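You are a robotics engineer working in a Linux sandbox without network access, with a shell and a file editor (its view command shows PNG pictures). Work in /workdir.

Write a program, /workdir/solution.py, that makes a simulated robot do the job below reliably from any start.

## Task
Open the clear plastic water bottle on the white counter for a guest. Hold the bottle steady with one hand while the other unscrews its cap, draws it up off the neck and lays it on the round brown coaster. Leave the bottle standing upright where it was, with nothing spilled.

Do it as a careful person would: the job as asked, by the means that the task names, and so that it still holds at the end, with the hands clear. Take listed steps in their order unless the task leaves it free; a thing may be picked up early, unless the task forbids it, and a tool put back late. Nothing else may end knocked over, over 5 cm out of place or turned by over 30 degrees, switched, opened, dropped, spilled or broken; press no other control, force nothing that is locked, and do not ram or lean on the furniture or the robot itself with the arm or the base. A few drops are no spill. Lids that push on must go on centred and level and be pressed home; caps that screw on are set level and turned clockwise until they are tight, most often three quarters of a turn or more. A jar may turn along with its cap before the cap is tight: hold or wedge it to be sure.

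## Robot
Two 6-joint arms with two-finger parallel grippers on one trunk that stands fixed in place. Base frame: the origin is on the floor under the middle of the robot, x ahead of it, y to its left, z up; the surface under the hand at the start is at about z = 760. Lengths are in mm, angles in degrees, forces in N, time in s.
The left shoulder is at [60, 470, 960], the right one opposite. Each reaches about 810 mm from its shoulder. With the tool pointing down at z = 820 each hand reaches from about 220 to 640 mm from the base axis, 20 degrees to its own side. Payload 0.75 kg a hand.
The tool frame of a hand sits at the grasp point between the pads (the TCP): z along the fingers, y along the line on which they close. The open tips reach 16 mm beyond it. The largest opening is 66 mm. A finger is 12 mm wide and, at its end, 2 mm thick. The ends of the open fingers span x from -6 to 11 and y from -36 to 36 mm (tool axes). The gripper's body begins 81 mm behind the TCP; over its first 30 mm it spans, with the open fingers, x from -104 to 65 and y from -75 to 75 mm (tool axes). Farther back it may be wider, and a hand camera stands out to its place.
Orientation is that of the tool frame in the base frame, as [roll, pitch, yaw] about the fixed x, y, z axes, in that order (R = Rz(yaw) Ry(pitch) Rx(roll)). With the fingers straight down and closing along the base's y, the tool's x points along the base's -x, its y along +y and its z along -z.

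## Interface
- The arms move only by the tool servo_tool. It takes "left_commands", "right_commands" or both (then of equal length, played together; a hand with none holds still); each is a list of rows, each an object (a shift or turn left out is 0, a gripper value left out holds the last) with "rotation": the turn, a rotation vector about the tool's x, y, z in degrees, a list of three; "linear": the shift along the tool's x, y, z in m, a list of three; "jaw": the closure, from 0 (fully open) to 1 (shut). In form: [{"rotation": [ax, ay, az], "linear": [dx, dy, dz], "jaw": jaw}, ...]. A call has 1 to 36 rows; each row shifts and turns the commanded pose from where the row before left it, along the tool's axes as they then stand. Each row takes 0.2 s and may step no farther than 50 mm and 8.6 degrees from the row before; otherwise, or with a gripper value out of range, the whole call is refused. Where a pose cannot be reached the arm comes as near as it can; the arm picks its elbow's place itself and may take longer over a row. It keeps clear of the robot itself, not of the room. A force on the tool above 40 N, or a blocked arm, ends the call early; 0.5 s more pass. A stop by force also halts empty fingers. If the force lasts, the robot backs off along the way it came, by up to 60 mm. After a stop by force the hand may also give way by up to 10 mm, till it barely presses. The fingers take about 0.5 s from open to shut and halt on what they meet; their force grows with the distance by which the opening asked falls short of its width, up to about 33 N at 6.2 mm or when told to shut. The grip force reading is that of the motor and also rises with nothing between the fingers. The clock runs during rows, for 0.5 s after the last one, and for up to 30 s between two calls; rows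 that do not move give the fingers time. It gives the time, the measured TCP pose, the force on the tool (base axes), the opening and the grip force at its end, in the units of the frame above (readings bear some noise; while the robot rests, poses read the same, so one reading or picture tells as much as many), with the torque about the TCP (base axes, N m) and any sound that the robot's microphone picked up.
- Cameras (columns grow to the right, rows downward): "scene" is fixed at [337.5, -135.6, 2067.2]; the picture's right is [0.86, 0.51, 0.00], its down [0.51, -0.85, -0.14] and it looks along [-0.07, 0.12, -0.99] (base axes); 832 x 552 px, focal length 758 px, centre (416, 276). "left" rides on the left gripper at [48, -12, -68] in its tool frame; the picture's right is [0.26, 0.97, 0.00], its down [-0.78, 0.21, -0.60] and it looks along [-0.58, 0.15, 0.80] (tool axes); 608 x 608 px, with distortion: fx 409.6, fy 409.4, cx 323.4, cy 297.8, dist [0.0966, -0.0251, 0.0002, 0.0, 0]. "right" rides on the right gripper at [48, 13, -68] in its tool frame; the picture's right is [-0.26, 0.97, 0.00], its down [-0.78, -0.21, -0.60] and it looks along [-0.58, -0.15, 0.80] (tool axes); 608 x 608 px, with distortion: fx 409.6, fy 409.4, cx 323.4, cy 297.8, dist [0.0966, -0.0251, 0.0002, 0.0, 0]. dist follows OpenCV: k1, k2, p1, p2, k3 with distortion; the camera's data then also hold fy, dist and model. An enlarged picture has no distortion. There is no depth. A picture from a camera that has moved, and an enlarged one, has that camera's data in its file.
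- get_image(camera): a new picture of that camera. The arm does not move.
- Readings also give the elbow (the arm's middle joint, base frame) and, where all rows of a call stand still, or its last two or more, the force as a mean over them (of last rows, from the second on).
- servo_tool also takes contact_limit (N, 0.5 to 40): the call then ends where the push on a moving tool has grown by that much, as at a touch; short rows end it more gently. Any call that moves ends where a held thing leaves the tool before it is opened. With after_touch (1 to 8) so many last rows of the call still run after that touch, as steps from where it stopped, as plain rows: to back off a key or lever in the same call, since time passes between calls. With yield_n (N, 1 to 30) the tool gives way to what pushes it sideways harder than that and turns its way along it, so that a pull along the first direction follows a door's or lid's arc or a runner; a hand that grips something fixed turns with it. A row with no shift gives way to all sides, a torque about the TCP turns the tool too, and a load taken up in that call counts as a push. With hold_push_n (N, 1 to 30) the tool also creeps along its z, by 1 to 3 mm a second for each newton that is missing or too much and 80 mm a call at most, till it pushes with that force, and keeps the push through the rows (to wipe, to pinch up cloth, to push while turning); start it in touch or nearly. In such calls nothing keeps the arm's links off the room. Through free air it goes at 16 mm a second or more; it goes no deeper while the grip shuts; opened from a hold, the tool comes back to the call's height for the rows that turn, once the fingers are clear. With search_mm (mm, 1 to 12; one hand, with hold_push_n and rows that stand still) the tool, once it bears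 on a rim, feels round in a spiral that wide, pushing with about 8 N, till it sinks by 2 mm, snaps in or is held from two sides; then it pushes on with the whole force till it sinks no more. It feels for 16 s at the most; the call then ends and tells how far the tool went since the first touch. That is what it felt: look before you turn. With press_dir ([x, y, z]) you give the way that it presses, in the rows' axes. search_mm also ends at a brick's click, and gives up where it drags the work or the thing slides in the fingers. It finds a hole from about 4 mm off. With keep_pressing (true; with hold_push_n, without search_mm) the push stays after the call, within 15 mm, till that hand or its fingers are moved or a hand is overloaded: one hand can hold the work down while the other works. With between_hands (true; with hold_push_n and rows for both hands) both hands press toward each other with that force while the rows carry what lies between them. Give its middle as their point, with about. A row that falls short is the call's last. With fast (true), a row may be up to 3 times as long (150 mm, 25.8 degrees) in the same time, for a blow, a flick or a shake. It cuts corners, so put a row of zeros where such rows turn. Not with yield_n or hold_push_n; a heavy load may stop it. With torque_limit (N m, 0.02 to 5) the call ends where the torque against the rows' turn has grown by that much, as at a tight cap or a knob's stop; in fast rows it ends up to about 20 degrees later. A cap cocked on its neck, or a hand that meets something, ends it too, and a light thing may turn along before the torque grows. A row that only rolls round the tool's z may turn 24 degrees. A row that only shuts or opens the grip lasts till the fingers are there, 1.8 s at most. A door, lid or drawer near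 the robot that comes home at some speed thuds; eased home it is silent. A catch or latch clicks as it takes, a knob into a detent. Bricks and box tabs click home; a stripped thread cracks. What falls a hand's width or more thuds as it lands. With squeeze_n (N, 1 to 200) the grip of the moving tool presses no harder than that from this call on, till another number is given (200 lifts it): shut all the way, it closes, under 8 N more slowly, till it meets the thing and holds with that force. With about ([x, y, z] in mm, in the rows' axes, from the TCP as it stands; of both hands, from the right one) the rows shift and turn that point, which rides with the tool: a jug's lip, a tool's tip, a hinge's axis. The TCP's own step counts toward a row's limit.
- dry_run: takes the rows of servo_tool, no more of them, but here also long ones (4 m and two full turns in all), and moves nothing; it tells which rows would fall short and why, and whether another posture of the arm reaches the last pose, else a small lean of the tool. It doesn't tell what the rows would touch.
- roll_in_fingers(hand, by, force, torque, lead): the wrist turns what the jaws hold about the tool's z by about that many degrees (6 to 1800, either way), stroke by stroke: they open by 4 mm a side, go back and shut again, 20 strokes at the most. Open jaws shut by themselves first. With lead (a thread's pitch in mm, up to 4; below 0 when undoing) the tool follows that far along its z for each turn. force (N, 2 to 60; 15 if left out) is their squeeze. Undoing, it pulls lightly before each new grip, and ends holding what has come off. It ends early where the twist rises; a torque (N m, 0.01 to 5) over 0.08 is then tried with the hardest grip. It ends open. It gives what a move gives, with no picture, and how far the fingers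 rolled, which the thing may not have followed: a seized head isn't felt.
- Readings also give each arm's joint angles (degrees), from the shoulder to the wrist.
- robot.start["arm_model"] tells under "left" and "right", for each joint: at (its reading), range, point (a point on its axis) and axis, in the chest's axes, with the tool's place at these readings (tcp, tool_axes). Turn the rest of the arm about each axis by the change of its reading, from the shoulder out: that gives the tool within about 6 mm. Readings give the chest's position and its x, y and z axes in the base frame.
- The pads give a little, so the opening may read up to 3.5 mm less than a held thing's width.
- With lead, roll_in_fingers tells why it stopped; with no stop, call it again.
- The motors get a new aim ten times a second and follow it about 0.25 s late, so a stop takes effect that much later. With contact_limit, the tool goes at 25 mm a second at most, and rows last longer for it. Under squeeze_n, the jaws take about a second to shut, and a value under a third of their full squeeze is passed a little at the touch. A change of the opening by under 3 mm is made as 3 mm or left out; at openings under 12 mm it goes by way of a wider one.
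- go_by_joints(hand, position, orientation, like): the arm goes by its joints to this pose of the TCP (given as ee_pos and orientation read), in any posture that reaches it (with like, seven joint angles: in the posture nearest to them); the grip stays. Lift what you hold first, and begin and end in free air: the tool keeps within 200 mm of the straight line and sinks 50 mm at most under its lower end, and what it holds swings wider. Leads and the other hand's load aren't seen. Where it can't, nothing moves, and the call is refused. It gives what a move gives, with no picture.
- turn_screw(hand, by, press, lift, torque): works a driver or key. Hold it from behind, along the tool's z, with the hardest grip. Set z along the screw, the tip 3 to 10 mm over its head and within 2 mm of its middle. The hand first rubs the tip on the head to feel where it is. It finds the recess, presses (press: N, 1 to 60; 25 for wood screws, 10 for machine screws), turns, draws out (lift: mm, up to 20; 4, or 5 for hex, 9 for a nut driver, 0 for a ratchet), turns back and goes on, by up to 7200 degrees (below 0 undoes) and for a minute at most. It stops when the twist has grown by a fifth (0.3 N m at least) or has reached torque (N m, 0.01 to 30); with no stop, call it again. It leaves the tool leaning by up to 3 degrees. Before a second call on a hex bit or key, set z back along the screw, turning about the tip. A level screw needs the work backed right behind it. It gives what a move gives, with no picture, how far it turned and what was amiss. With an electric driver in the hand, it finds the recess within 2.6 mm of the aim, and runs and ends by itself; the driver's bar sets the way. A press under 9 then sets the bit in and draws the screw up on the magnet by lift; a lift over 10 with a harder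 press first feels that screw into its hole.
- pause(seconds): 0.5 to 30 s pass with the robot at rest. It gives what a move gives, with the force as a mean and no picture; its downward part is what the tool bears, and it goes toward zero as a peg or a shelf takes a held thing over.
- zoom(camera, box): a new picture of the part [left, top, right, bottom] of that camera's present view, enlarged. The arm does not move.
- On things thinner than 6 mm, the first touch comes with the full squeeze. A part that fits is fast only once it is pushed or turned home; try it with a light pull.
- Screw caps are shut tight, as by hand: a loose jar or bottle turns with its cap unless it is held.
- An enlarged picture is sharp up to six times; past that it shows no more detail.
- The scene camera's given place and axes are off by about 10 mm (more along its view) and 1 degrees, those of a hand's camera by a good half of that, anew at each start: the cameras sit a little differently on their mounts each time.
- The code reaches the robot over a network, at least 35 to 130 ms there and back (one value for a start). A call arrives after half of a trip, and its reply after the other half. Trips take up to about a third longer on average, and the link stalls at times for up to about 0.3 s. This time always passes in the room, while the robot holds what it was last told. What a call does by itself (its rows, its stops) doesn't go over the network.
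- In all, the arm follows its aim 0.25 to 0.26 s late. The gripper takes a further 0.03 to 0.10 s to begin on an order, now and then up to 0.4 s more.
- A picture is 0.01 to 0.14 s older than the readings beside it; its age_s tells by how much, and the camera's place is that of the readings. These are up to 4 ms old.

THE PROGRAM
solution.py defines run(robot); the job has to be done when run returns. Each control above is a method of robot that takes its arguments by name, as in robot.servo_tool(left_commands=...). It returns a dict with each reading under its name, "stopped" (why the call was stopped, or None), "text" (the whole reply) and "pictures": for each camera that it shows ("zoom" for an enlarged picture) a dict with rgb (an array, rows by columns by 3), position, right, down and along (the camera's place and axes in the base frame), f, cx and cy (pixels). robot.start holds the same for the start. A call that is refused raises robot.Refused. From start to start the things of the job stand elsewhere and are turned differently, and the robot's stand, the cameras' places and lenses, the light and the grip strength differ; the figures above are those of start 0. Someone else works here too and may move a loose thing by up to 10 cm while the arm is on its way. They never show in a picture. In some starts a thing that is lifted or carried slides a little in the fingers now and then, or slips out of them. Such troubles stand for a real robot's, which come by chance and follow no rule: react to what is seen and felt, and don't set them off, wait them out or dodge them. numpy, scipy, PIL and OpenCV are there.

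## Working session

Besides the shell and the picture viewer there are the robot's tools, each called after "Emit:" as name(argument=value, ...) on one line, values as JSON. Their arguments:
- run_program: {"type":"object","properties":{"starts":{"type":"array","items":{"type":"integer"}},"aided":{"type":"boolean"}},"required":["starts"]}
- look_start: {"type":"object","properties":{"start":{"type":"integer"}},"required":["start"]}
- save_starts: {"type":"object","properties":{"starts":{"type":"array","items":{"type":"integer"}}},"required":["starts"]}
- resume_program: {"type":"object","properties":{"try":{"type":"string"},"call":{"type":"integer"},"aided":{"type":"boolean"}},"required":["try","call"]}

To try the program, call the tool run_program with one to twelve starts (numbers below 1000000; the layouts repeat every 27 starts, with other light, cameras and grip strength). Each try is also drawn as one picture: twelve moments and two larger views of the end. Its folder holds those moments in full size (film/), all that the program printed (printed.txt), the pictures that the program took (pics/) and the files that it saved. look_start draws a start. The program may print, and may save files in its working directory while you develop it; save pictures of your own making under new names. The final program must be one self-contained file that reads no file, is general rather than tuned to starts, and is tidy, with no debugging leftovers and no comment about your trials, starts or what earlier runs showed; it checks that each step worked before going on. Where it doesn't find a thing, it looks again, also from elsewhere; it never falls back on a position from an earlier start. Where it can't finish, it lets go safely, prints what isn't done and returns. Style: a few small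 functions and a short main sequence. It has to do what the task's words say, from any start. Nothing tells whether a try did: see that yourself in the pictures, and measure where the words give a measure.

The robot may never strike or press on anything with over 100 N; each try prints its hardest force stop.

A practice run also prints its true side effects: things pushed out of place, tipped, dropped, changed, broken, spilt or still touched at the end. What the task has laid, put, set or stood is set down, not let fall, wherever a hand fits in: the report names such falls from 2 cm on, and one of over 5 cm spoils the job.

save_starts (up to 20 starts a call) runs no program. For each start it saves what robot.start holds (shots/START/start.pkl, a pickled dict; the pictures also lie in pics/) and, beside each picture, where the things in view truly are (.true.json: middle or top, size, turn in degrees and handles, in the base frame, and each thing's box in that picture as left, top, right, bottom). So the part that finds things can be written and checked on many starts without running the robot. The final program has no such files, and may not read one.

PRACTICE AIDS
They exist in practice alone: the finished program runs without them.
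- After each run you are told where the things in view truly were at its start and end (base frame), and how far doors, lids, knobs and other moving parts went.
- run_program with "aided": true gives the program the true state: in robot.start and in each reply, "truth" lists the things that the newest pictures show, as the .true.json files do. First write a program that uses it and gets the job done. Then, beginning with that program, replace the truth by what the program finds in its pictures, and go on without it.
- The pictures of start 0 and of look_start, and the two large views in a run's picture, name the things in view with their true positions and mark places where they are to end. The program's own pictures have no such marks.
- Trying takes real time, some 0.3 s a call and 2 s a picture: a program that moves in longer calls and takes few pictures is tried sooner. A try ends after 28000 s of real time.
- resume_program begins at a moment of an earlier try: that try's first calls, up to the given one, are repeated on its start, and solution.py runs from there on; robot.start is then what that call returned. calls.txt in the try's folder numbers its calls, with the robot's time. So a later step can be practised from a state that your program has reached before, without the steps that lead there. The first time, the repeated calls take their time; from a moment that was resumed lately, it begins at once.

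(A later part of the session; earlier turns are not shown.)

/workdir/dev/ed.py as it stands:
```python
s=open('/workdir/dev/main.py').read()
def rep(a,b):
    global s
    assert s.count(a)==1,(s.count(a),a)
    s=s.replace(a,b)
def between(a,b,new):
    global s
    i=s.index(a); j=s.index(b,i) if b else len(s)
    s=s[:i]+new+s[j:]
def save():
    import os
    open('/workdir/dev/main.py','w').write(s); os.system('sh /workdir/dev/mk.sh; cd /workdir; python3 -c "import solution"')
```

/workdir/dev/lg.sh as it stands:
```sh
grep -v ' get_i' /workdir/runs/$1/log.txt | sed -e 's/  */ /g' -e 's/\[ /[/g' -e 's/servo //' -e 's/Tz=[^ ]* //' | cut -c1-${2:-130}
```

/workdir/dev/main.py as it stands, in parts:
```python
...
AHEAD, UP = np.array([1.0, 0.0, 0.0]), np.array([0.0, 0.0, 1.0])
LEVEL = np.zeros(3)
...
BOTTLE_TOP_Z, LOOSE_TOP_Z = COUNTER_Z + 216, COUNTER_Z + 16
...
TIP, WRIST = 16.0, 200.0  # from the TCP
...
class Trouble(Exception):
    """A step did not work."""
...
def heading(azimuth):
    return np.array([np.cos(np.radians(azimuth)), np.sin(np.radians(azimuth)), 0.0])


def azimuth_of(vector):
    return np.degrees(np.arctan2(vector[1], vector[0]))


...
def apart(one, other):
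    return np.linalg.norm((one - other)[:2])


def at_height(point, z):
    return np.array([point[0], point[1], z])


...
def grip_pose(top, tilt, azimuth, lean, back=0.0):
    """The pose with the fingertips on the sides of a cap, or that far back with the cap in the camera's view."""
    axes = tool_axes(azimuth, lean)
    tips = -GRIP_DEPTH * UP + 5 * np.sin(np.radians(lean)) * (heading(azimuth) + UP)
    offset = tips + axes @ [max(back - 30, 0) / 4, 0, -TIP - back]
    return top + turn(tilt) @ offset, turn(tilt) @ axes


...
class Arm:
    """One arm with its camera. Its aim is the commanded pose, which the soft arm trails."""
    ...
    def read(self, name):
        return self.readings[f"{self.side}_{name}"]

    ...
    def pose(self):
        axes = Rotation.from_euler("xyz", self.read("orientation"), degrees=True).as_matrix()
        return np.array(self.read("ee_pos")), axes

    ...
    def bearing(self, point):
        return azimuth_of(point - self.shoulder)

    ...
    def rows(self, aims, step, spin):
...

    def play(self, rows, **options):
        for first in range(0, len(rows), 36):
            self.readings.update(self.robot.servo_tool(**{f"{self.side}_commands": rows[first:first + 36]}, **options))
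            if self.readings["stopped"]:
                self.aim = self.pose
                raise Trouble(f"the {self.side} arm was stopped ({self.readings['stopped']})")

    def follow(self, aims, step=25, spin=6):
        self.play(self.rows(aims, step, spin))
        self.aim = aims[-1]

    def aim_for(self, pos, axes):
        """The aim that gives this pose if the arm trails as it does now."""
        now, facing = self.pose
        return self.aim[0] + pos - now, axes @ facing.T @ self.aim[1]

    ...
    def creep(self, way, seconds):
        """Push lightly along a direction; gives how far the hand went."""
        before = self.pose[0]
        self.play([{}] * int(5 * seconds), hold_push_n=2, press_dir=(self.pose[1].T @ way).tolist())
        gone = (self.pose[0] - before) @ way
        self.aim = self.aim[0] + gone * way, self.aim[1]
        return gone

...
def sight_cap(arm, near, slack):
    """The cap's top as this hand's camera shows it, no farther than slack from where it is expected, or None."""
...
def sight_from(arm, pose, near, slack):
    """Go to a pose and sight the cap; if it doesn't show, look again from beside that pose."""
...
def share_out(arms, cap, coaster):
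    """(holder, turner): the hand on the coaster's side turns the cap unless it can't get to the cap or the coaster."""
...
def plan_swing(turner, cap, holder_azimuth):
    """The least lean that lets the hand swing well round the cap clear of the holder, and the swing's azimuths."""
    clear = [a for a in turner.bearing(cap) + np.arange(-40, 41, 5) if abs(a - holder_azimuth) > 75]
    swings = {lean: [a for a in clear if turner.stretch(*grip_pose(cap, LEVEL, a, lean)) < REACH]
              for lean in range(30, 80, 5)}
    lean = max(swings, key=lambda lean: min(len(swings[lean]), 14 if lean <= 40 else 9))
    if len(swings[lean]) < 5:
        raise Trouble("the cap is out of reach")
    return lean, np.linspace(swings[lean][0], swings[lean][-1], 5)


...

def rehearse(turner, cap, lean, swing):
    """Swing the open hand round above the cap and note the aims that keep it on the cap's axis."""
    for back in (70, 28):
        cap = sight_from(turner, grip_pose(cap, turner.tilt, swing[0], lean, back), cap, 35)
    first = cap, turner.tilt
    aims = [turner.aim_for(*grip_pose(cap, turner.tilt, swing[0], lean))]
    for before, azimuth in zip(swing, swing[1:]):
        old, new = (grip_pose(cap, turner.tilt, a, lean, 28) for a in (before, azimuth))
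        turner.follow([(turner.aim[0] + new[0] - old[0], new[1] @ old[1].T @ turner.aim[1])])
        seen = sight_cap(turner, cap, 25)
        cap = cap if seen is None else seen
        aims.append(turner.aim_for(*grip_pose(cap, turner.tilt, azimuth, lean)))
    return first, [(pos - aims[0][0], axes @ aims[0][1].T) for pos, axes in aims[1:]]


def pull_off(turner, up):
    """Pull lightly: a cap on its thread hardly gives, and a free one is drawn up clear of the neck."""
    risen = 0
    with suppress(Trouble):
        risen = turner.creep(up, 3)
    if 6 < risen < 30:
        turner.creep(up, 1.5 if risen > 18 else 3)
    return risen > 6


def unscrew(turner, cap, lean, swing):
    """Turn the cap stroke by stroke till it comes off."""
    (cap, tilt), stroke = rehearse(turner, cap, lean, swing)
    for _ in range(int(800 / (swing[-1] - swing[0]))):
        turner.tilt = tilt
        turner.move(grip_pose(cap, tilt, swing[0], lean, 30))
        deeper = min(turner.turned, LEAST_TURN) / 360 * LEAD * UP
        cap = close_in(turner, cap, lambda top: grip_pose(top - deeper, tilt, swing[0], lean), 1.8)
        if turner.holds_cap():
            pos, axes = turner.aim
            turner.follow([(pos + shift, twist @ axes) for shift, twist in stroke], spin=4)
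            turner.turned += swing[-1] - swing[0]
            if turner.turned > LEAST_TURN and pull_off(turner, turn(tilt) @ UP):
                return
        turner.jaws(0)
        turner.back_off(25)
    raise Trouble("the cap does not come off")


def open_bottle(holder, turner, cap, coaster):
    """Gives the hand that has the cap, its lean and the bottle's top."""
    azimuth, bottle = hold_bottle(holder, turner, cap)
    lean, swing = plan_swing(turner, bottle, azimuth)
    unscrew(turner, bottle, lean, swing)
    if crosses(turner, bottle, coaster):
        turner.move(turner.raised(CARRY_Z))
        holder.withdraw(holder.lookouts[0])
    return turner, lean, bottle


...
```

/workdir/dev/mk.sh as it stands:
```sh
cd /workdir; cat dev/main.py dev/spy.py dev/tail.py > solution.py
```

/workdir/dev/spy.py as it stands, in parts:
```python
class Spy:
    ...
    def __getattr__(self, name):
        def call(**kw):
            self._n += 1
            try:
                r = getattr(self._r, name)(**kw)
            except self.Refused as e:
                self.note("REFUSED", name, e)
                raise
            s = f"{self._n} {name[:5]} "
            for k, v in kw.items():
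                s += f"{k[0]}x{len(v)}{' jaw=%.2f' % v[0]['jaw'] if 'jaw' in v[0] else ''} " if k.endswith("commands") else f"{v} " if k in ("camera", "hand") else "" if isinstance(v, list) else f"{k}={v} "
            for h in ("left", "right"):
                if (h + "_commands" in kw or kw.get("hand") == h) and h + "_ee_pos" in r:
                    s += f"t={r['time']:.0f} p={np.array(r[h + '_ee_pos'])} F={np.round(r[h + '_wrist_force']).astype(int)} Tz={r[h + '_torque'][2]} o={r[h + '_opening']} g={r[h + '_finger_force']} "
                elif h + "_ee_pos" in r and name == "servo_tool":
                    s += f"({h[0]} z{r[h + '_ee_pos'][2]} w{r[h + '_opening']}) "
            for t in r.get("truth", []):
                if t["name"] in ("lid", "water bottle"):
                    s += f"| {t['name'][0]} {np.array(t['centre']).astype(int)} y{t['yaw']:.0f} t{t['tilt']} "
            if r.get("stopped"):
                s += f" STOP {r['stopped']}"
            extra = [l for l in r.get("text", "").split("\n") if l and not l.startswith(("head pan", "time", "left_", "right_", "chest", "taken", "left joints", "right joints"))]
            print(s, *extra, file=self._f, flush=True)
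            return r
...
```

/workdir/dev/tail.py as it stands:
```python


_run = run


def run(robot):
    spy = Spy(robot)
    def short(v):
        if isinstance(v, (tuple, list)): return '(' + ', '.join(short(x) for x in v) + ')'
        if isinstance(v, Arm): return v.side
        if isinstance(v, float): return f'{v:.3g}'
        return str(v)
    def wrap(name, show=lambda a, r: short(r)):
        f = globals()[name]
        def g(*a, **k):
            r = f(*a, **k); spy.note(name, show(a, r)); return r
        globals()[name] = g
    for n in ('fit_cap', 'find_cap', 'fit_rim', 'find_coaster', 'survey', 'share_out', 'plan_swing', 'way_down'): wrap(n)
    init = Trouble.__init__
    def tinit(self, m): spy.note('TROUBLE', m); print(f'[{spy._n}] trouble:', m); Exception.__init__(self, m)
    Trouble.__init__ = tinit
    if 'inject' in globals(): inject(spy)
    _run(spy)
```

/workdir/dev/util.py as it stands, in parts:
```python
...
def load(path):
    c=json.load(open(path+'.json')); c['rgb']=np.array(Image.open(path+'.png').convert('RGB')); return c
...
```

```bash
cd /workdir && for d in 015_start13 015_start14 018_start287 019_start566 020_start812 020_start823 020_start824 021_start1124 021_start831; do echo == $d; grep "plan_swing" runs/$d/log.txt | sed -n 3p; grep "out of reach" runs/$d/log.txt | sed -e 's/  */ /g' | sed -e 's/ F=.*| l \[[^]]*\] //' -e 's/hand out of reach, approached as far as the arm can//' | cut -c1-220 | head -6; done
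```

```text
== 015_start13
   # plan_swing (40, [39.8 52.3 64.8 77.3 89.8])
84 servo rx5 t=119 p=[ 230.3 -130.6 818.3]y-25 t12 right : row 4 (row 4: the arm would meet the robot's body; short by 6.0 mm and 0.0 degrees)
85 servo rx12 hold_push_n=2 t=120 p=[ 230.7 -130. 818.3]y-25 t12 right : row 2 (row 2: the arm would meet the robot's body; short by 0.0 mm and 0.0 degrees)
108 servo rx5 t=148 p=[ 244.4 -157.4 808. ]y-24 t0 right : row 2 (row 2: the arm would meet the robot's body; short by 7.0 mm and 0.0 degrees)
110 servo rx4 t=149 p=[ 244.6 -157.1 808.2]y-24 t0 right : row 1 (row 1: the arm would meet the robot's body; short by 6.0 mm and 0.0 degrees)
112 servo rx4 t=150 p=[ 244.7 -156.9 808.2]y-24 t0 right : row 1 (row 1: the arm would meet the robot's body; short by 6.0 mm and 0.0 degrees)
114 servo rx4 t=151 p=[ 245.1 -156.7 808.1]y-24 t0 right : row 1 (row 1: the arm would meet the robot's body; short by 6.0 mm and 0.0 degrees)
== 015_start14
   # plan_swing (60, [34.7 47.2 59.7 72.2 84.7])
172 servo rx12 hold_push_n=2 t=185 p=[ 254.1 -264.4 802.2]y-1 t1 right : row 1 (row 1: the arm would meet the robot's body; short by 0.0 mm and 0.0 degrees)
== 018_start287
   # plan_swing (55, [43.1 55.6 68.1 80.6 93.1])
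94 servo rx8 t=141 p=[ 441.9 63.5 1081. ]y-158 t0 right : row 7 (row 7: the arm is stretched; short by 7.0 mm and 0.0 degrees)
== 019_start566
   # plan_swing (30, [13.4 32.1 50.9 69.6 88.4])
125 servo rx7 (l z1073.7 w65.8) t=154 p=[ 531.2 -231.6 1092.7] F=[-3 -1 -1] Tz=-0.11 o=65.5 g=0.1 | w [432 -45 866] y-118 t0 right : row 7 (row 7: the arm is stretched; short by 16.0 mm and 0.0 degrees)
170 servo rx6 (l z1073.8 w65.8) t=194 p=[ 532.5 -233.1 1095. ] F=[-6 -2 -1] Tz=-0.18 o=65.5 g=0.0 | w [432 -45 866] y-118 t0 right : row 6 (row 6: the arm is stretched; short by 19.0 mm and 0.0 degrees)
215 servo rx6 (l z1073.4 w65.8) t=236 p=[ 530. -231.5 1092.5] F=[-4 0 0] Tz=0.1 o=65.5 g=0.0 | w [432 -45 866] y-118 t0 right : row 6 (row 6: the arm is stretched; short by 16.0 mm and 0.0 degrees)
260 servo rx6 (l z1073.8 w65.8) t=277 p=[ 531.2 -230.6 1098.7] F=[-7 -2 0] Tz=-0.17 o=65.5 g=0.0 | w [432 -45 866] y-118 t0 right : row 6 (row 6: the arm is stretched; short by 19.0 mm and 0.0 degrees)
305 servo rx6 (l z1073.6 w65.8) t=318 p=[ 535. -232.1 1083.1] F=[-1 0 -2] Tz=0.03 o=65.5 g=0.1 | w [432 -45 866] y-118 t0 right : row 6 (row 6: the arm is stretched; short by 22.0 mm and 0.0 degrees)
350 servo rx6 (l z1072.9 w65.8) t=359 p=[ 532.6 -232.3 1097.7] F=[3 0 1] Tz=-0.16 o=65.5 g=0.1 | w [432 -45 866] y-118 t0 right : row 6 (row 6: the arm is stretched; short by 17.0 mm and 0.0 degrees)
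== 020_start812
   # plan_swing (30, [-85. -65. -45. -25.  -5.])
90 servo lx9 t=136 p=[ 358. -104.4 1099.6]y112 t0 left : row 9 (row 9: the arm is stretched; short by 17.0 mm and 0.0 degrees)
== 020_start823
   # plan_swing (30, [-91.4 -71.4 -51.4 -31.4 -11.4])
117 servo lx8 t=134 p=[263.6 -60.1 997.3]y-30 t0 left : row 6 (row 6: the arm would meet the other arm; short by 26.0 mm and 0.0 degrees)
120 servo lx8 t=136 p=[263.5 -60.7 999.2]y-30 t0 left : row 1 (row 1: the arm would meet the other arm; short by 12.0 mm and 0.0 degrees)
121 servo lx4 t=137 p=[263.3 -61. 999.6]y-30 t0 left : row 1 (row 1: the arm would meet the other arm; short by 24.0 mm and 0.0 degrees)
124 servo lx8 t=139 p=[ 263.3 -61.1 1000.3]y-30 t0 left : row 1 (row 1: the arm would meet the other arm; short by 10.0 mm and 0.0 degrees)
125 servo lx4 t=140 p=[ 263.3 -61.1 1000.5]y-30 t0 left : row 1 (row 1: the arm would meet the other arm; short by 23.0 mm and 0.0 degrees)
128 servo lx8 t=142 p=[ 263.2 -61.5 1000.9]y-30 t0 left : row 1 (row 1: the arm would meet the other arm; short by 11.0 mm and 0.0 degrees)
== 020_start824
   # plan_swing (60, [34.7 47.2 59.7 72.2 84.7])
49 servo rx16 (l z925.3 w46.2) t=55 p=[408. 124.5 991.5]y127 t2 right : row 9 (row 9: the arm can't take that pose from this posture; short by 3.0 mm and 2.0 degrees)
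== 021_start1124
   # plan_swing (55, [43.2 55.7 68.2 80.7 93.2])
91 servo rx9 (l z929.2 w42.1) t=134 p=[ 404.7 76.6 1105.4]y155 t0 right : row 9 (row 9: the arm is stretched; short by 8.0 mm and 0.0 degrees)
== 021_start831
   # plan_swing (30, [-92.5 -72.5 -52.5 -32.5 -12.5])
245 servo lx8 t=150 p=[ 370.1 4.2 1041.8]y-110 t180 left : row 2 (row 2: the arm is stretched; short by 13.0 mm and 0.0 degrees) stops so far: 5, the hardest at 43 N
246 servo lx2 t=151 p=[ 370. 4.6 1041.3]y-110 t180 left : row 1 (row 1: the arm is stretched; short by 24.0 mm and 0.0 degrees) stops so far: 5, the hardest at 43 N
```

```bash
cd /workdir && cat > /tmp/w.py <<'E'
exec(open('/workdir/dev/main.py').read())
import pickle,json,glob
np.set_printoptions(precision=0,suppress=True,linewidth=200)
def wrist(arm,pos,axes):
    w=pos-WRIST*axes[:,2]-arm.shoulder; d=np.linalg.norm(w); a,b=305.8,300.
    h=heading(azimuth_of(w)); el=np.arcsin(w[2]/d)
    dip=np.arccos(np.clip((b*b+d*d-a*a)/(2*b*d),-1,1))
    f=h*np.cos(el-dip)+UP*np.sin(el-dip)
    n=np.cross(UP,h); dn=np.cross(n,f)*1
    z=axes[:,2]
    return np.degrees(np.arccos(f@z)), np.degrees(np.arctan2(z@n, z@dn)), d
if __name__=='__main__':
  for s in range(27):
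    st=pickle.load(open(f'/workdir/shots/{s}/start.pkl','rb')); T={}
    for j in glob.glob(f'/workdir/shots/{s}/pics/*.true.json'):
        d=json.load(open(j)); d=d if isinstance(d,list) else d.get('things',d)
        for t in d: T[t['name']]=np.array(t.get('centre',[0,0,0]))
    arms=[Arm(None,k,st) for k in('left','right')]
    cap=at_height(T['water bottle'],976); co=at_height(T['coaster'],766)
    h,t=share_out(arms,cap,co)
    az=h.bearing(cap)-12*h.sign
    lean,sw=plan_swing(t,cap,az)
    W=np.array([wrist(t,*grip_pose(cap,LEVEL,a,lean)) for a in sw])
    print(s,cap[:2],co[:2],'dist %.0f'%apart(cap,t.shoulder),lean,(sw-t.bearing(cap))[[0,-1]],'j6',W[:,0],'j5',W[:,1],'str',W[:,2], 'holder d %.0f'%apart(cap,h.shoulder))
E
python3 /tmp/w.py
```

```text
0 [331.  37.] [ 374. -167.] dist 575 30 [-40.  40.] j6 [64. 53. 49. 53. 64.] j5 [-24. -15.   0.  15.  24.] str [535. 515. 508. 515. 535.] holder d 511
1 [466.  -2.] [345. -54.] dist 619 30 [-35.  35.] j6 [68. 59. 55. 59. 68.] j5 [-21. -12.   0.  12.  21.] str [570. 555. 549. 555. 570.] holder d 623
2 [372. 156.] [ 420. -250.] dist 700 50 [-20.  20.] j6 [42. 35. 32. 35. 42.] j5 [-30. -18.   0.  18.  30.] str [570. 561. 558. 561. 570.] holder d 443
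3 [357. -34.] [ 440. -337.] dist 528 30 [-40.  40.] j6 [59. 48. 44. 48. 59.] j5 [-26. -16.  -0.  16.  26.] str [492. 472. 464. 472. 492.] holder d 585
4 [573.   3.] [ 626. -141.] dist 698 50 [-20.  25.] j6 [41. 34. 32. 37. 46.] j5 [-30. -16.   5.  23.  34.] str [568. 558. 556. 562. 574.] holder d 694
5 [438. -63.] [ 388. -186.] dist 555 30 [-35.  40.] j6 [59. 50. 47. 51. 62.] j5 [-23. -13.   2.  16.  25.] str [511. 495. 490. 498. 517.] holder d 653
6 [302. -38.] [ 434. -160.] dist 495 30 [-40.  40.] j6 [56. 46. 42. 46. 56.] j5 [-27. -17.   0.  17.  27.] str [462. 442. 435. 442. 462.] holder d 563
7 [406. -85.] [ 486. -207.] dist 517 30 [-40.  40.] j6 [58. 48. 43. 48. 58.] j5 [-26. -17.  -0.  17.  26.] str [482. 462. 455. 462. 482.] holder d 654
8 [338.   7.] [ 338. -265.] dist 552 30 [-40.  40.] j6 [61. 51. 46. 51. 61.] j5 [-25. -16.   0.  16.  25.] str [514. 494. 487. 494. 514.] holder d 540
9 [353. -25.] [ 369. -223.] dist 533 30 [-40.  40.] j6 [59. 49. 45. 49. 59.] j5 [-26. -16.   0.  16.  26.] str [496. 476. 469. 476. 496.] holder d 575
10 [418. -76.] [ 312. -281.] dist 532 30 [-40.  40.] j6 [59. 49. 45. 49. 59.] j5 [-26. -16.  -0.  16.  26.] str [496. 476. 469. 476. 496.] holder d 653
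11 [325. -21.] [ 474. -348.] dist 521 30 [-40.  40.] j6 [58. 48. 44. 48. 58.] j5 [-26. -16.   0.  16.  26.] str [486. 466. 459. 466. 486.] holder d 558
12 [401.  10.] [ 353. -110.] dist 589 30 [-40.  40.] j6 [66. 55. 51. 55. 66.] j5 [-24. -15.   0.  15.  24.] str [548. 528. 521. 528. 548.] holder d 573
13 [340. 103.] [ 277. -113.] dist 638 35 [-35.  35.] j6 [65. 53. 49. 53. 65.] j5 [-25. -15.   0.  15.  25.] str [573. 555. 548. 555. 573.] holder d 462
14 [415. 138.] [ 282. -269.] dist 704 50 [-20.  20.] j6 [43. 36. 33. 36. 43.] j5 [-29. -17.  -0.  17.  29.] str [574. 565. 562. 565. 574.] holder d 486
15 [452.  -6.] [ 438. -180.] dist 607 30 [-35.  40.] j6 [66. 56. 53. 58. 69.] j5 [-21. -12.   2.  15.  23.] str [559. 543. 538. 546. 565.] holder d 617
16 [412.  68.] [ 307. -259.] dist 643 40 [-40.  40.] j6 [64. 47. 41. 47. 64.] j5 [-33. -22.  -0.  22.  33.] str [572. 545. 536. 545. 572.] holder d 534
17 [316. 182.] [438. 124.] dist 701 50 [-20.  20.] j6 [42. 35. 32. 35. 42.] j5 [-30. -17.   0.  17.  30.] str [571. 562. 559. 562. 571.] holder d 385
18 [490. -88.] [ 370. -163.] dist 575 30 [-30.  40.] j6 [58. 51. 49. 54. 64.] j5 [-20. -10.   4.  16.  24.] str [524. 511. 508. 517. 535.] holder d 705
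19 [393. 139.] [ 456. -200.] dist 694 50 [-25.  25.] j6 [46. 35. 31. 35. 46.] j5 [-35. -22.   0.  22.  35.] str [571. 557. 552. 557. 571.] holder d 469
20 [399.  11.] [ 356. -231.] dist 588 30 [-40.  40.] j6 [66. 55. 51. 55. 66.] j5 [-24. -15.   0.  15.  24.] str [547. 527. 520. 527. 547.] holder d 571
21 [311. 126.] [350. -39.] dist 647 40 [-35.  35.] j6 [60. 46. 41. 46. 60.] j5 [-31. -19.   0.  19.  31.] str [568. 547. 539. 547. 568.] holder d 426
22 [391.  65.] [357. -87.] dist 629 35 [-40.  40.] j6 [67. 53. 48. 53. 67.] j5 [-28. -17.  -0.  17.  28.] str [572. 549. 540. 549. 572.] holder d 523
23 [388. -39.] [ 316. -212.] dist 542 30 [-40.  40.] j6 [60. 50. 45. 50. 60.] j5 [-26. -16.   0.  16.  26.] str [504. 484. 477. 484. 504.] holder d 606
24 [470. -34.] [ 408. -356.] dist 598 30 [-30.  40.] j6 [61. 54. 52. 57. 67.] j5 [-20.  -9.   4.  16.  24.] str [545. 532. 530. 539. 557.] holder d 650
25 [393.  -6.] [ 521. -174.] dist 571 30 [-40.  40.] j6 [63. 53. 49. 53. 63.] j5 [-24. -15.   0.  15.  24.] str [531. 511. 504. 511. 531.] holder d 581
26 [437. -42.] [ 342. -220.] dist 570 30 [-35.  40.] j6 [60. 51. 49. 53. 63.] j5 [-23. -13.   2.  16.  25.] str [525. 508. 504. 512. 531.] holder d 636
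```

```bash
cd /workdir && cat dev/callpic.py; python3 dev/callpic.py 021_start1094:23 021_start1094:25 021_start1094:27 021_start1094:29 021_start1094:31 021_start1094:38
```

```text
import re,glob,cv2,sys,numpy as np
ims=[]
for a in sys.argv[1:]:
    run,c=a.split(':'); run='/workdir/runs/'+run
    L=open(run+'/log.txt').read().split('\n')
    pics=[p for p in sorted(glob.glob(run+'/pics/*.png')) if '/000_' not in p]
    calls=[l.split()[0] for l in L if re.match(r'\d+ (get_i|zoom)',l)]
    if c=='h':
        i=max(i for i,l in enumerate(L) if re.match(r'\d+ get_i left',l)); c=L[i].split()[0]
    p=dict(zip(calls,pics))[c]; print(p); ims.append(cv2.resize(cv2.imread(p),(500,500)))
cv2.imwrite('/tmp/a.png',np.hstack(ims))
/workdir/runs/021_start1094/pics/026_right.png
/workdir/runs/021_start1094/pics/028_right.png
/workdir/runs/021_start1094/pics/030_right.png
/workdir/runs/021_start1094/pics/033_right.png
/workdir/runs/021_start1094/pics/035_right.png
/workdir/runs/021_start1094/pics/043_right.png
```

View /tmp/a.png

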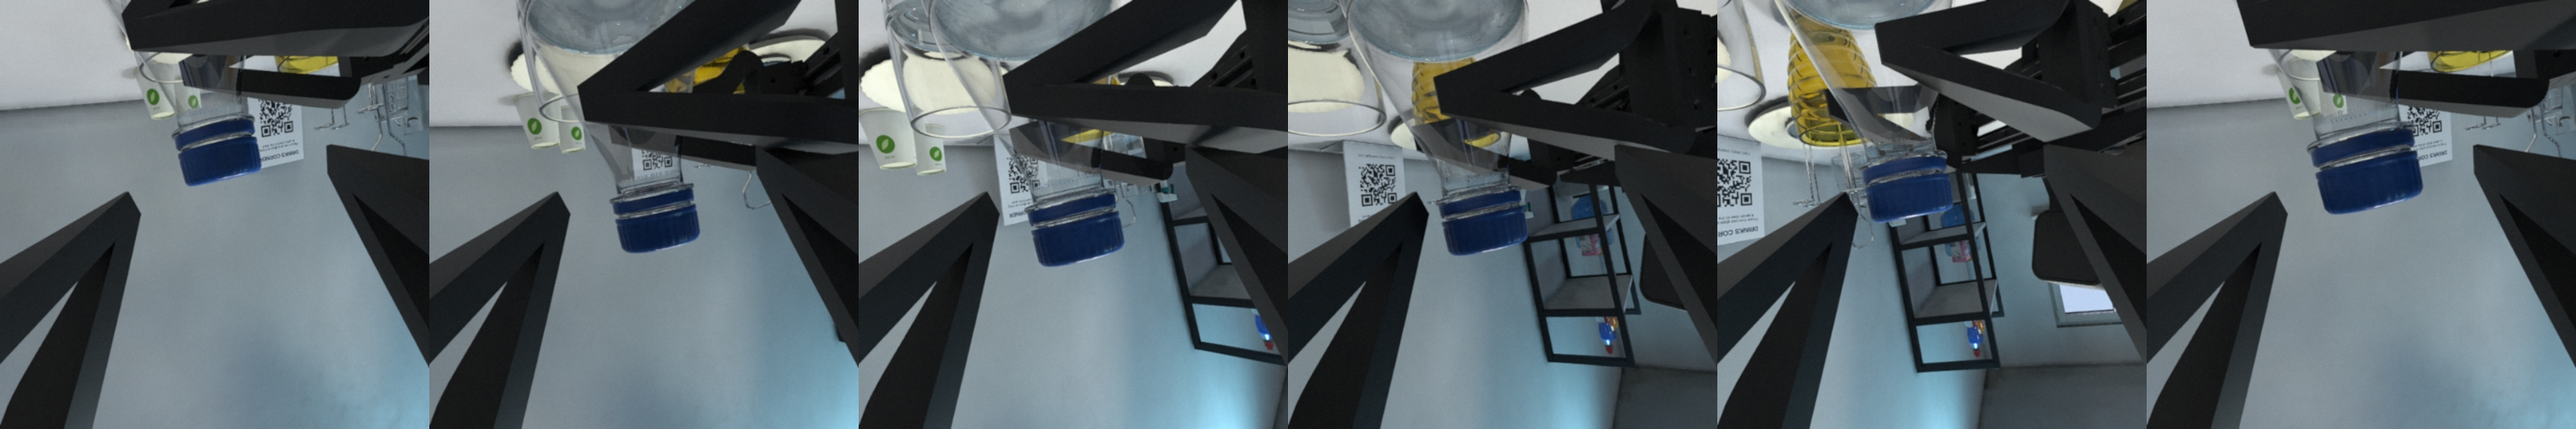

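```bash
cd /workdir && cp dev/main.py dev/main_v2.py && python3 - <<'E'
exec(open('/workdir/dev/ed.py').read())
between("    def play(self","    def aim_for",'''    def play(self, rows, **options):
        """A stop or a row out of reach ends the rows, and leaves the aim about where the hand is."""
        for first in range(0, len(rows), 36):
            self.readings.update(self.robot.servo_tool(**{f"{self.side}_commands": rows[first:first + 36]}, **options))
            if self.readings["stopped"] or "out of reach" in self.readings["text"]:
                self.aim = self.pose
                break
        if self.readings["stopped"]:
            raise Trouble(f"the {self.side} arm was stopped ({self.readings['stopped']})")

    def follow(self, aims, step=25, spin=6):
        rows, self.aim = self.rows(aims, step, spin), aims[-1]
        self.play(rows)

''')
rep('''        before = self.pose[0]
        self.play([{}] * int(5 * seconds), hold_push_n=2, press_dir=(self.pose[1].T @ way).tolist())
        gone = (self.pose[0] - before) @ way
        self.aim = self.aim[0] + gone * way, self.aim[1]
''','''        before, (pos, axes) = self.pose[0], self.aim
        self.play([{}] * int(5 * seconds), hold_push_n=2, press_dir=(self.pose[1].T @ way).tolist())
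        gone = (self.pose[0] - before) @ way
        self.aim = pos + gone * way, axes
''')
rep('''    lean = max(swings, key=lambda lean: min(len(swings[lean]), 14 if lean <= 40 else 9))
''','''    lean = max(swings, key=lambda lean: min(len(swings[lean]), 14 if lean <= 40 else 9 if lean <= 55 else 7))
''')
rep('''    """The least lean that lets the hand swing well round the cap clear of the holder, and the swing's azimuths."""
''','''    """The least lean that lets the hand swing well round the cap clear of the holder, and the swing's azimuths.

    More lean reaches farther, but brings the hand in line with the forearm, where the wrist can't follow the swing.
    """
    cap = at_height(cap, BOTTLE_TOP_Z)
''')
between("def rehearse","def pull_off",'''def rehearse(turner, cap, lean, swing):
    """Swing the open hand round above the cap and note the aims that keep it on the cap's axis."""
    def above(azimuth, back=28):
        return grip_pose(cap + (lean - 30) * 0.45 * UP, turner.tilt, azimuth, lean, back)

    for back in (70, 28):
        cap = sight_from(turner, above(swing[0], back), cap, 35)
    first = cap, turner.tilt
    aims = [turner.aim_for(*grip_pose(cap, turner.tilt, swing[0], lean))]
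    for before, azimuth in zip(swing, swing[1:]):
        old, new = above(before), above(azimuth)
        turner.follow([(turner.aim[0] + new[0] - old[0], new[1] @ old[1].T @ turner.aim[1])])
        seen = sight_cap(turner, cap, 25)
        cap = cap if seen is None else seen
        aims.append(turner.aim_for(*grip_pose(cap, turner.tilt, azimuth, lean)))
    return first, [(pos - aims[0][0], axes @ aims[0][1].T) for pos, axes in aims[1:]]


''')
rep('''            pos, axes = turner.aim
            turner.follow([(pos + shift, twist @ axes) for shift, twist in stroke], spin=4)
            turner.turned += swing[-1] - swing[0]
''','''            (pos, axes), before = turner.aim, turner.pose[1]
            turner.follow([(pos + shift, twist @ axes) for shift, twist in stroke], spin=4)
            turner.turned += Rotation.from_matrix(turner.pose[1] @ before.T).as_rotvec(degrees=True)[2]
''')
rep('''    lean, swing = plan_swing(turner, bottle, azimuth)
    unscrew(turner, bottle, lean, swing)
''','''    lean, swing = plan_swing(turner, bottle, azimuth)
    bottle = sight_from(turner, grip_pose(bottle, turner.tilt, swing[0], lean, 70), bottle, 35)
    lean, swing = plan_swing(turner, bottle, azimuth)
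    unscrew(turner, bottle, lean, swing)
''')
save()
E
cat dev/pulls.py dev/slide.py; cat dev/inject.py dev/modes.py
```

```text
import re,sys,numpy as np
for run in sys.argv[1:]:
    last=None; o=[]
    for l in open(f'/workdir/runs/{run}/log.txt'):
        m=re.match(r'(\d+) servo ([lr])x(\d+).* t=(\d+) p=\[(.*?)\] F=\[(.*?)\].* o=([\d.]+)',l)
        if not m: continue
        p=np.array(m[5].split(),float); w=re.search(r'\| w \[(.*?)\]',l); c=re.search(r'\| l \[(.*?)\]',l)
        if 'hold_push' in l and last is not None:
            o.append(f"{m[1]}:{int(m[3])/5}s {p[2]-last[2]:+.1f}(w{w[1].split()[2] if w else ''} l{c[1].split()[2] if c else ''}{' STOP' if 'STOP' in l else ''})")
        last=p
    print(run,' '.join(o))
import re,sys,numpy as np
o=[]
for l in open(f'/workdir/runs/{sys.argv[1]}/log.txt'):
    m=re.match(r'(\d+) servo ([lr]).* t=(\d+) p=\[(.*?)\].* o=([\d.]+).*\| l \[(.*?)\] y\S+ t(\d+)',l)
    if m and 20<float(m[5])<36:
        p,c=(np.array(m[i].split(),float) for i in(4,6)); o.append(f'{m[1]}@{m[3]}s:{(p-c)[2]:.0f}/z{c[2]:.0f}/t{m[7]}')
    elif 'STOP' in l: o.append('STOP'+l.split()[0])
print(' '.join(o))


def inject(spy):
    T = {t["name"]: np.array(t["centre"]) for t in spy.start["truth"]}
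    key = tuple(int(round(v)) for v in T["water bottle"][:2]) if "water bottle" in T else None
    mode, ang = MODES.get(key, ("", 0))
    d = heading(ang)
    print("mode", mode, ang)
    G = globals()
    def once(name, fn, times=1):
        f = G[name]; n = [0]
        def g(*a, **k):
            return fn(f, n, *a, **k)
        G[name] = g
    if mode in ("A", "D"):
        def sv(f, n, *a):
            cap, co = f(*a); n[0] += 1
            return (cap + (100 if mode == "A" else 50) * d, co + 100 * heading(ang + 130)) if n[0] == 1 else (cap, co)
        once("survey", sv)
    if mode == "D":
        def sf(f, n, arm, pose, near, slack):
            n[0] += 1
            if n[0] <= 2:
                arm.move(pose); return near
            return f(arm, pose, near, slack)
        once("sight_from", sf)
    if mode == "B":
        def sd(f, n, arm, top, way):
            n[0] += 1
            return f(arm, top + (abs(ang) % 1 * 100) * d * (n[0] == 1), way)
        once("set_down", sd)
    if mode == "C":
        def hv(f, n, arm, top, way):
            n[0] += 1
            if n[0] == 1:
                path = path_to(arm, top, way)
                arm.move(*path[:2])
                if ang:
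                    arm.move(path[2])
                arm.jaws(0)
                raise Trouble("injected drop")
            return f(arm, top, way)
        once("hover", hv)
    if mode == "L":
        def so(f, n, arms, cap, coaster):
            return arms[1], arms[0]
        once("share_out", so)
MODES = {(340, 103): ("L", 0), (311, 126): ("L", 0), (466, -2): ("L", 0), (393, -6): ("B", 200.8), (438, -63): ("C", 1), (490, -88): ("B", 90.7)}
```

```bash
cd /workdir && python3 - <<'E'
s=open('dev/spy.py').read()
s=s.replace("""Tz={r[h + '_torque'][2]} o=""","""Tz={r[h + '_torque'][2]} j={np.round(r[h + '_joint angles'][4:6]).astype(int)} o=""")
open('dev/spy.py','w').write(s)
s=open('dev/pulls.py').read()
E
sh dev/mk.sh; python3 -c "import solution"; sh dev/lg.sh 021_start1098 210 | grep -v fit_cap | sed -n '75,150p'
```

```text
91 rx5 hold_push_n=2 (l z922.5 w44.6) t=124 p=[360.5 -109.2 780.7] F=[-5 -7 6] o=30.4 g=32.3 | w [490 -89 867] y-36 t0 | l [354 -96 772] y-140 t5 
92 rx5 hold_push_n=2 (l z922.5 w44.6) t=126 p=[361.2 -108.6 779.2] F=[-6 -9 11] o=30.4 g=32.0 | w [490 -89 867] y-36 t0 | l [354 -96 770] y-140 t5 
93 rx2 jaw=0.35 (l z922.5 w44.2) t=127 p=[362.8 -110.4 779.8] F=[-8 -11 14] o=41.2 g=0.1 | w [490 -89 867] y-36 t0 | l [355 -99 766] y-140 t0 
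94 rx5 (l z922.6 w44.2) t=129 p=[358.5 -115.4 802.2] F=[1 -1 -10] o=42.2 g=0.1 | w [490 -89 867] y-36 t0 | l [355 -99 766] y-140 t0 
95 rx2 jaw=0.00 (l z922.6 w44.2) t=130 p=[358.4 -114.9 803.3] F=[1 2 -9] o=66.0 g=0.1 | w [490 -89 867] y-36 t0 | l [355 -99 766] y-140 t0 
96 rx8 (l z922.6 w44.2) t=132 p=[329.1 -117.8 904.3] F=[8 12 -5] o=66.0 g=0.1 | w [490 -89 867] y-36 t0 | l [355 -99 766] y-140 t0 
97 rx8 (l z922.6 w44.2) t=134 p=[328.1 -116.9 1085.8] F=[2 1 -8] o=66.0 g=0.0 | w [490 -89 867] y-36 t0 | l [355 -99 766] y-140 t0 
98 go_by right t=136 p=[304.5 -178.7 1075.2] F=[-10 -11 -9] o=66.0 g=0.2 | w [490 -89 867] y-36 t0 | l [355 -99 766] y-140 t0 
99 lx2 jaw=0.00 t=137 p=[482.9 -96.4 922.2] F=[2 -2 2] o=66.0 g=0.1 (r z1075.5 w66.0) | w [490 -89 866] y-36 t0 | l [355 -99 766] y-140 t0 
100 lx8 t=139 p=[449.5 -38.1 941.5] F=[11 -14 -8] o=66.0 g=0.1 (r z1075.7 w66.0) | w [490 -89 866] y-36 t0 | l [355 -99 766] y-140 t0 
102 lx6 t=141 p=[452.4 -40.6 1084.5] F=[-1 2 -8] o=66.0 g=0.1 (r z1075.9 w66.0) | w [490 -89 866] y-36 t0 | l [355 -99 766] y-140 t0 
103 go_by left t=144 p=[280.2 83.4 1057.1] F=[0 2 -10] o=66.0 g=0.1 | w [490 -89 866] y-36 t0 | l [355 -99 766] y-140 t0 
105 zoom scene | w [490 -89 866] y-36 t0 | l [355 -99 766] y-140 t0 4.97 times; it has an f, cx and cy of its own
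 # find_cap [373.4 -86.4 776. ]
 # fit_rim ([392.1 -155.2 754.7], 1)
 # find_coaster [390.5 -161.6 766. ]
 # survey ([373.4 -86.4 776. ], [390.5 -161.6 766. ])
106 lx10 t=147 p=[280.9 328.1 1106.9] F=[10 -6 7] o=66.0 g=0.1 (r z1076.0 w66.0) | w [490 -89 866] y-36 t0 | l [355 -99 766] y-140 t0 
107 dry_r rx8 | w [490 -89 866] y-36 t0 | l [355 -99 766] y-140 t0 every row is in reach
 # way_down (20.7, 30)
108 rx8 (l z1106.6 w66.0) t=149 p=[295.4 -114.7 1029.8] F=[8 15 4] o=66.0 g=0.0 | w [490 -89 866] y-36 t0 | l [355 -99 766] y-140 t0 
109 rx7 (l z1106.4 w66.0) t=151 p=[293.6 -119.5 888.7] F=[0 1 6] o=66.0 g=0.0 | w [490 -89 866] y-36 t0 | l [355 -99 766] y-140 t0 
110 rx1 (l z1106.4 w66.0) t=152 p=[296.9 -116.6 861.7] F=[-7 -9 4] o=66.0 g=0.1 | w [490 -89 866] y-36 t0 | l [355 -99 766] y-140 t0 
112 rx3 (l z1106.4 w66.0) t=153 p=[332.9 -124.5 807.7] F=[-5 -10 5] o=66.0 g=0.1 | w [490 -89 866] y-36 t0 | l [355 -99 766] y-140 t0 
114 rx6 (l z1106.3 w66.0) t=155 p=[365.4 -112.6 782.4] F=[-8 -9 12] o=66.0 g=0.0 | w [490 -89 866] y-36 t0 | l [355 -99 766] y-140 t0 
116 rx2 jaw=1.00 (l z1106.3 w66.0) t=157 p=[369.1 -111.7 783.5] F=[-4 -6 12] o=30.4 g=31.8 | w [490 -89 866] y-36 t0 | l [357 -101 767] y-141 t3 
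117 rx5 (l z1106.3 w66.0) t=158 p=[363.8 -118.2 808.3] F=[0 -1 -10] o=30.4 g=31.5 | w [490 -89 866] y-36 t0 | l [354 -108 792] y-142 t2 
118 dry_r rx10 | w [490 -89 866] y-36 t0 | l [354 -108 792] y-142 t2 every row is in reach
 # way_down (13, 30)
119 rx14 (l z1106.0 w66.0) t=162 p=[314.2 -170.2 1051.9] F=[8 12 2] o=30.4 g=31.6 | w [490 -89 866] y-36 t0 | l [314 -162 1039] y-152 t4 
120 rx8 (l z1106.0 w66.0) t=164 p=[303.6 -183.3 888.9] F=[0 1 6] o=30.4 g=32.3 | w [490 -89 866] y-36 t0 | l [298 -173 874] y-149 t4 
 # find_coaster None
 # fit_rim ([444.4 -135.5 754.1], 1)
 # find_coaster [442.1 -142.4 766. ]
123 dry_r rx8 | w [490 -89 866] y-36 t0 | l [298 -173 873] y-150 t4 every row is in reach
 # way_down (10.6, 45)
124 rx10 (l z1106.1 w66.0) t=167 p=[336.1 -165.1 1038. ] F=[-1 -4 4] o=30.4 g=31.7 | w [490 -89 866] y-36 t0 | l [336 -152 1027] y-153 t17 
125 rx8 (l z1106.2 w66.0) t=169 p=[336.3 -160.4 853.9] F=[-1 2 6] o=30.4 g=32.1 | w [490 -89 866] y-36 t0 | l [328 -145 838] y-150 t15 
 # fit_rim ([430.1 -178.5 761.7], 0.75)
 # find_coaster [430.1 -178.5 761.7]
127 dry_r rx2 | w [490 -89 866] y-36 t0 | l [328 -144 837] y-150 t15 every row is in reach
128 rx5 (l z1106.3 w66.0) t=171 p=[418.4 -182.5 800.7] F=[-7 -7 6] o=30.4 g=32.0 | w [490 -89 866] y-36 t0 | l [407 -166 783] y-150 t13 
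129 rx12 hold_push_n=2 (l z1106.7 w66.0) t=174 p=[420.3 -180.8 793.8] F=[-6 -7 7] o=30.4 g=32.3 | w [490 -89 866] y-36 t0 | l [409 -164 776] y-150 t13 
130 rx5 hold_push_n=2 (l z1106.8 w66.0) t=175 p=[420.8 -180.6 793.7] F=[-4 -4 6] o=30.4 g=32.2 | w [490 -89 866] y-36 t0 | l [409 -164 776] y-150 t13 
131 rx2 jaw=0.35 (l z1106.8 w66.0) t=176 p=[421.1 -180.2 793.4] F=[-3 0 6] o=42.2 g=0.1 | w [490 -89 866] y-36 t0 | l [407 -164 772] y-150 t0 
132 rx5 (l z1106.9 w66.0) t=178 p=[418.8 -184.5 821.2] F=[4 5 -10] o=42.2 g=0.0 | w [490 -89 866] y-36 t0 | l [407 -164 772] y-150 t0 
133 lx2 jaw=0.00 t=179 p=[278.3 330.9 1106.9] F=[3 -2 0] o=66.0 g=0.1 (r z821.4 w42.2) | w [490 -89 866] y-36 t0 | l [407 -164 772] y-150 t0 
134 lx1 t=180 p=[278.3 330.9 1106.9] F=[2 -2 0] o=66.0 g=0.1 (r z821.6 w42.2) | w [490 -89 866] y-36 t0 | l [407 -164 772] y-150 t0 
135 go_by left t=181 p=[277.4 86.9 1072.4] F=[-10 17 -11] o=66.0 g=0.2 | w [490 -89 866] y-36 t0 | l [407 -164 772] y-150 t0 
136 rx2 jaw=0.00 (l z1072.5 w66.0) t=182 p=[419.4 -184.1 822.5] F=[5 6 -7] o=66.0 g=0.1 | w [490 -89 866] y-36 t0 | l [407 -164 772] y-150 t0 
137 rx8 (l z1072.8 w66.0) t=185 p=[374.8 -189.5 910.1] F=[10 10 -6] o=66.0 g=0.1 | w [490 -89 866] y-36 t0 | l [407 -164 772] y-150 t0 
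138 rx8 (l z1073.0 w66.0) t=187 p=[376.2 -187.4 1086.4] F=[2 1 -8] o=66.0 g=0.0 | w [490 -89 866] y-36 t0 | l [407 -164 772] y-150 t0 
139 go_by right t=188 p=[304.7 -179.1 1075.3] F=[-10 -11 -8] o=66.0 g=0.0 | w [490 -89 866] y-36 t0 | l [407 -164 772] y-150 t0 
141 zoom scene | w [490 -89 866] y-36 t0 | l [407 -164 772] y-150 t0 5.01 times; it has an f, cx and cy of its own
 # find_cap [427.4 -149.8 776. ]
 # fit_rim ([447.1 -132.2 750.8], 1)
 # find_coaster [444.1 -141. 766. ]
 # survey ([427.4 -149.8 776. ], [444.1 -141. 766. ])
```

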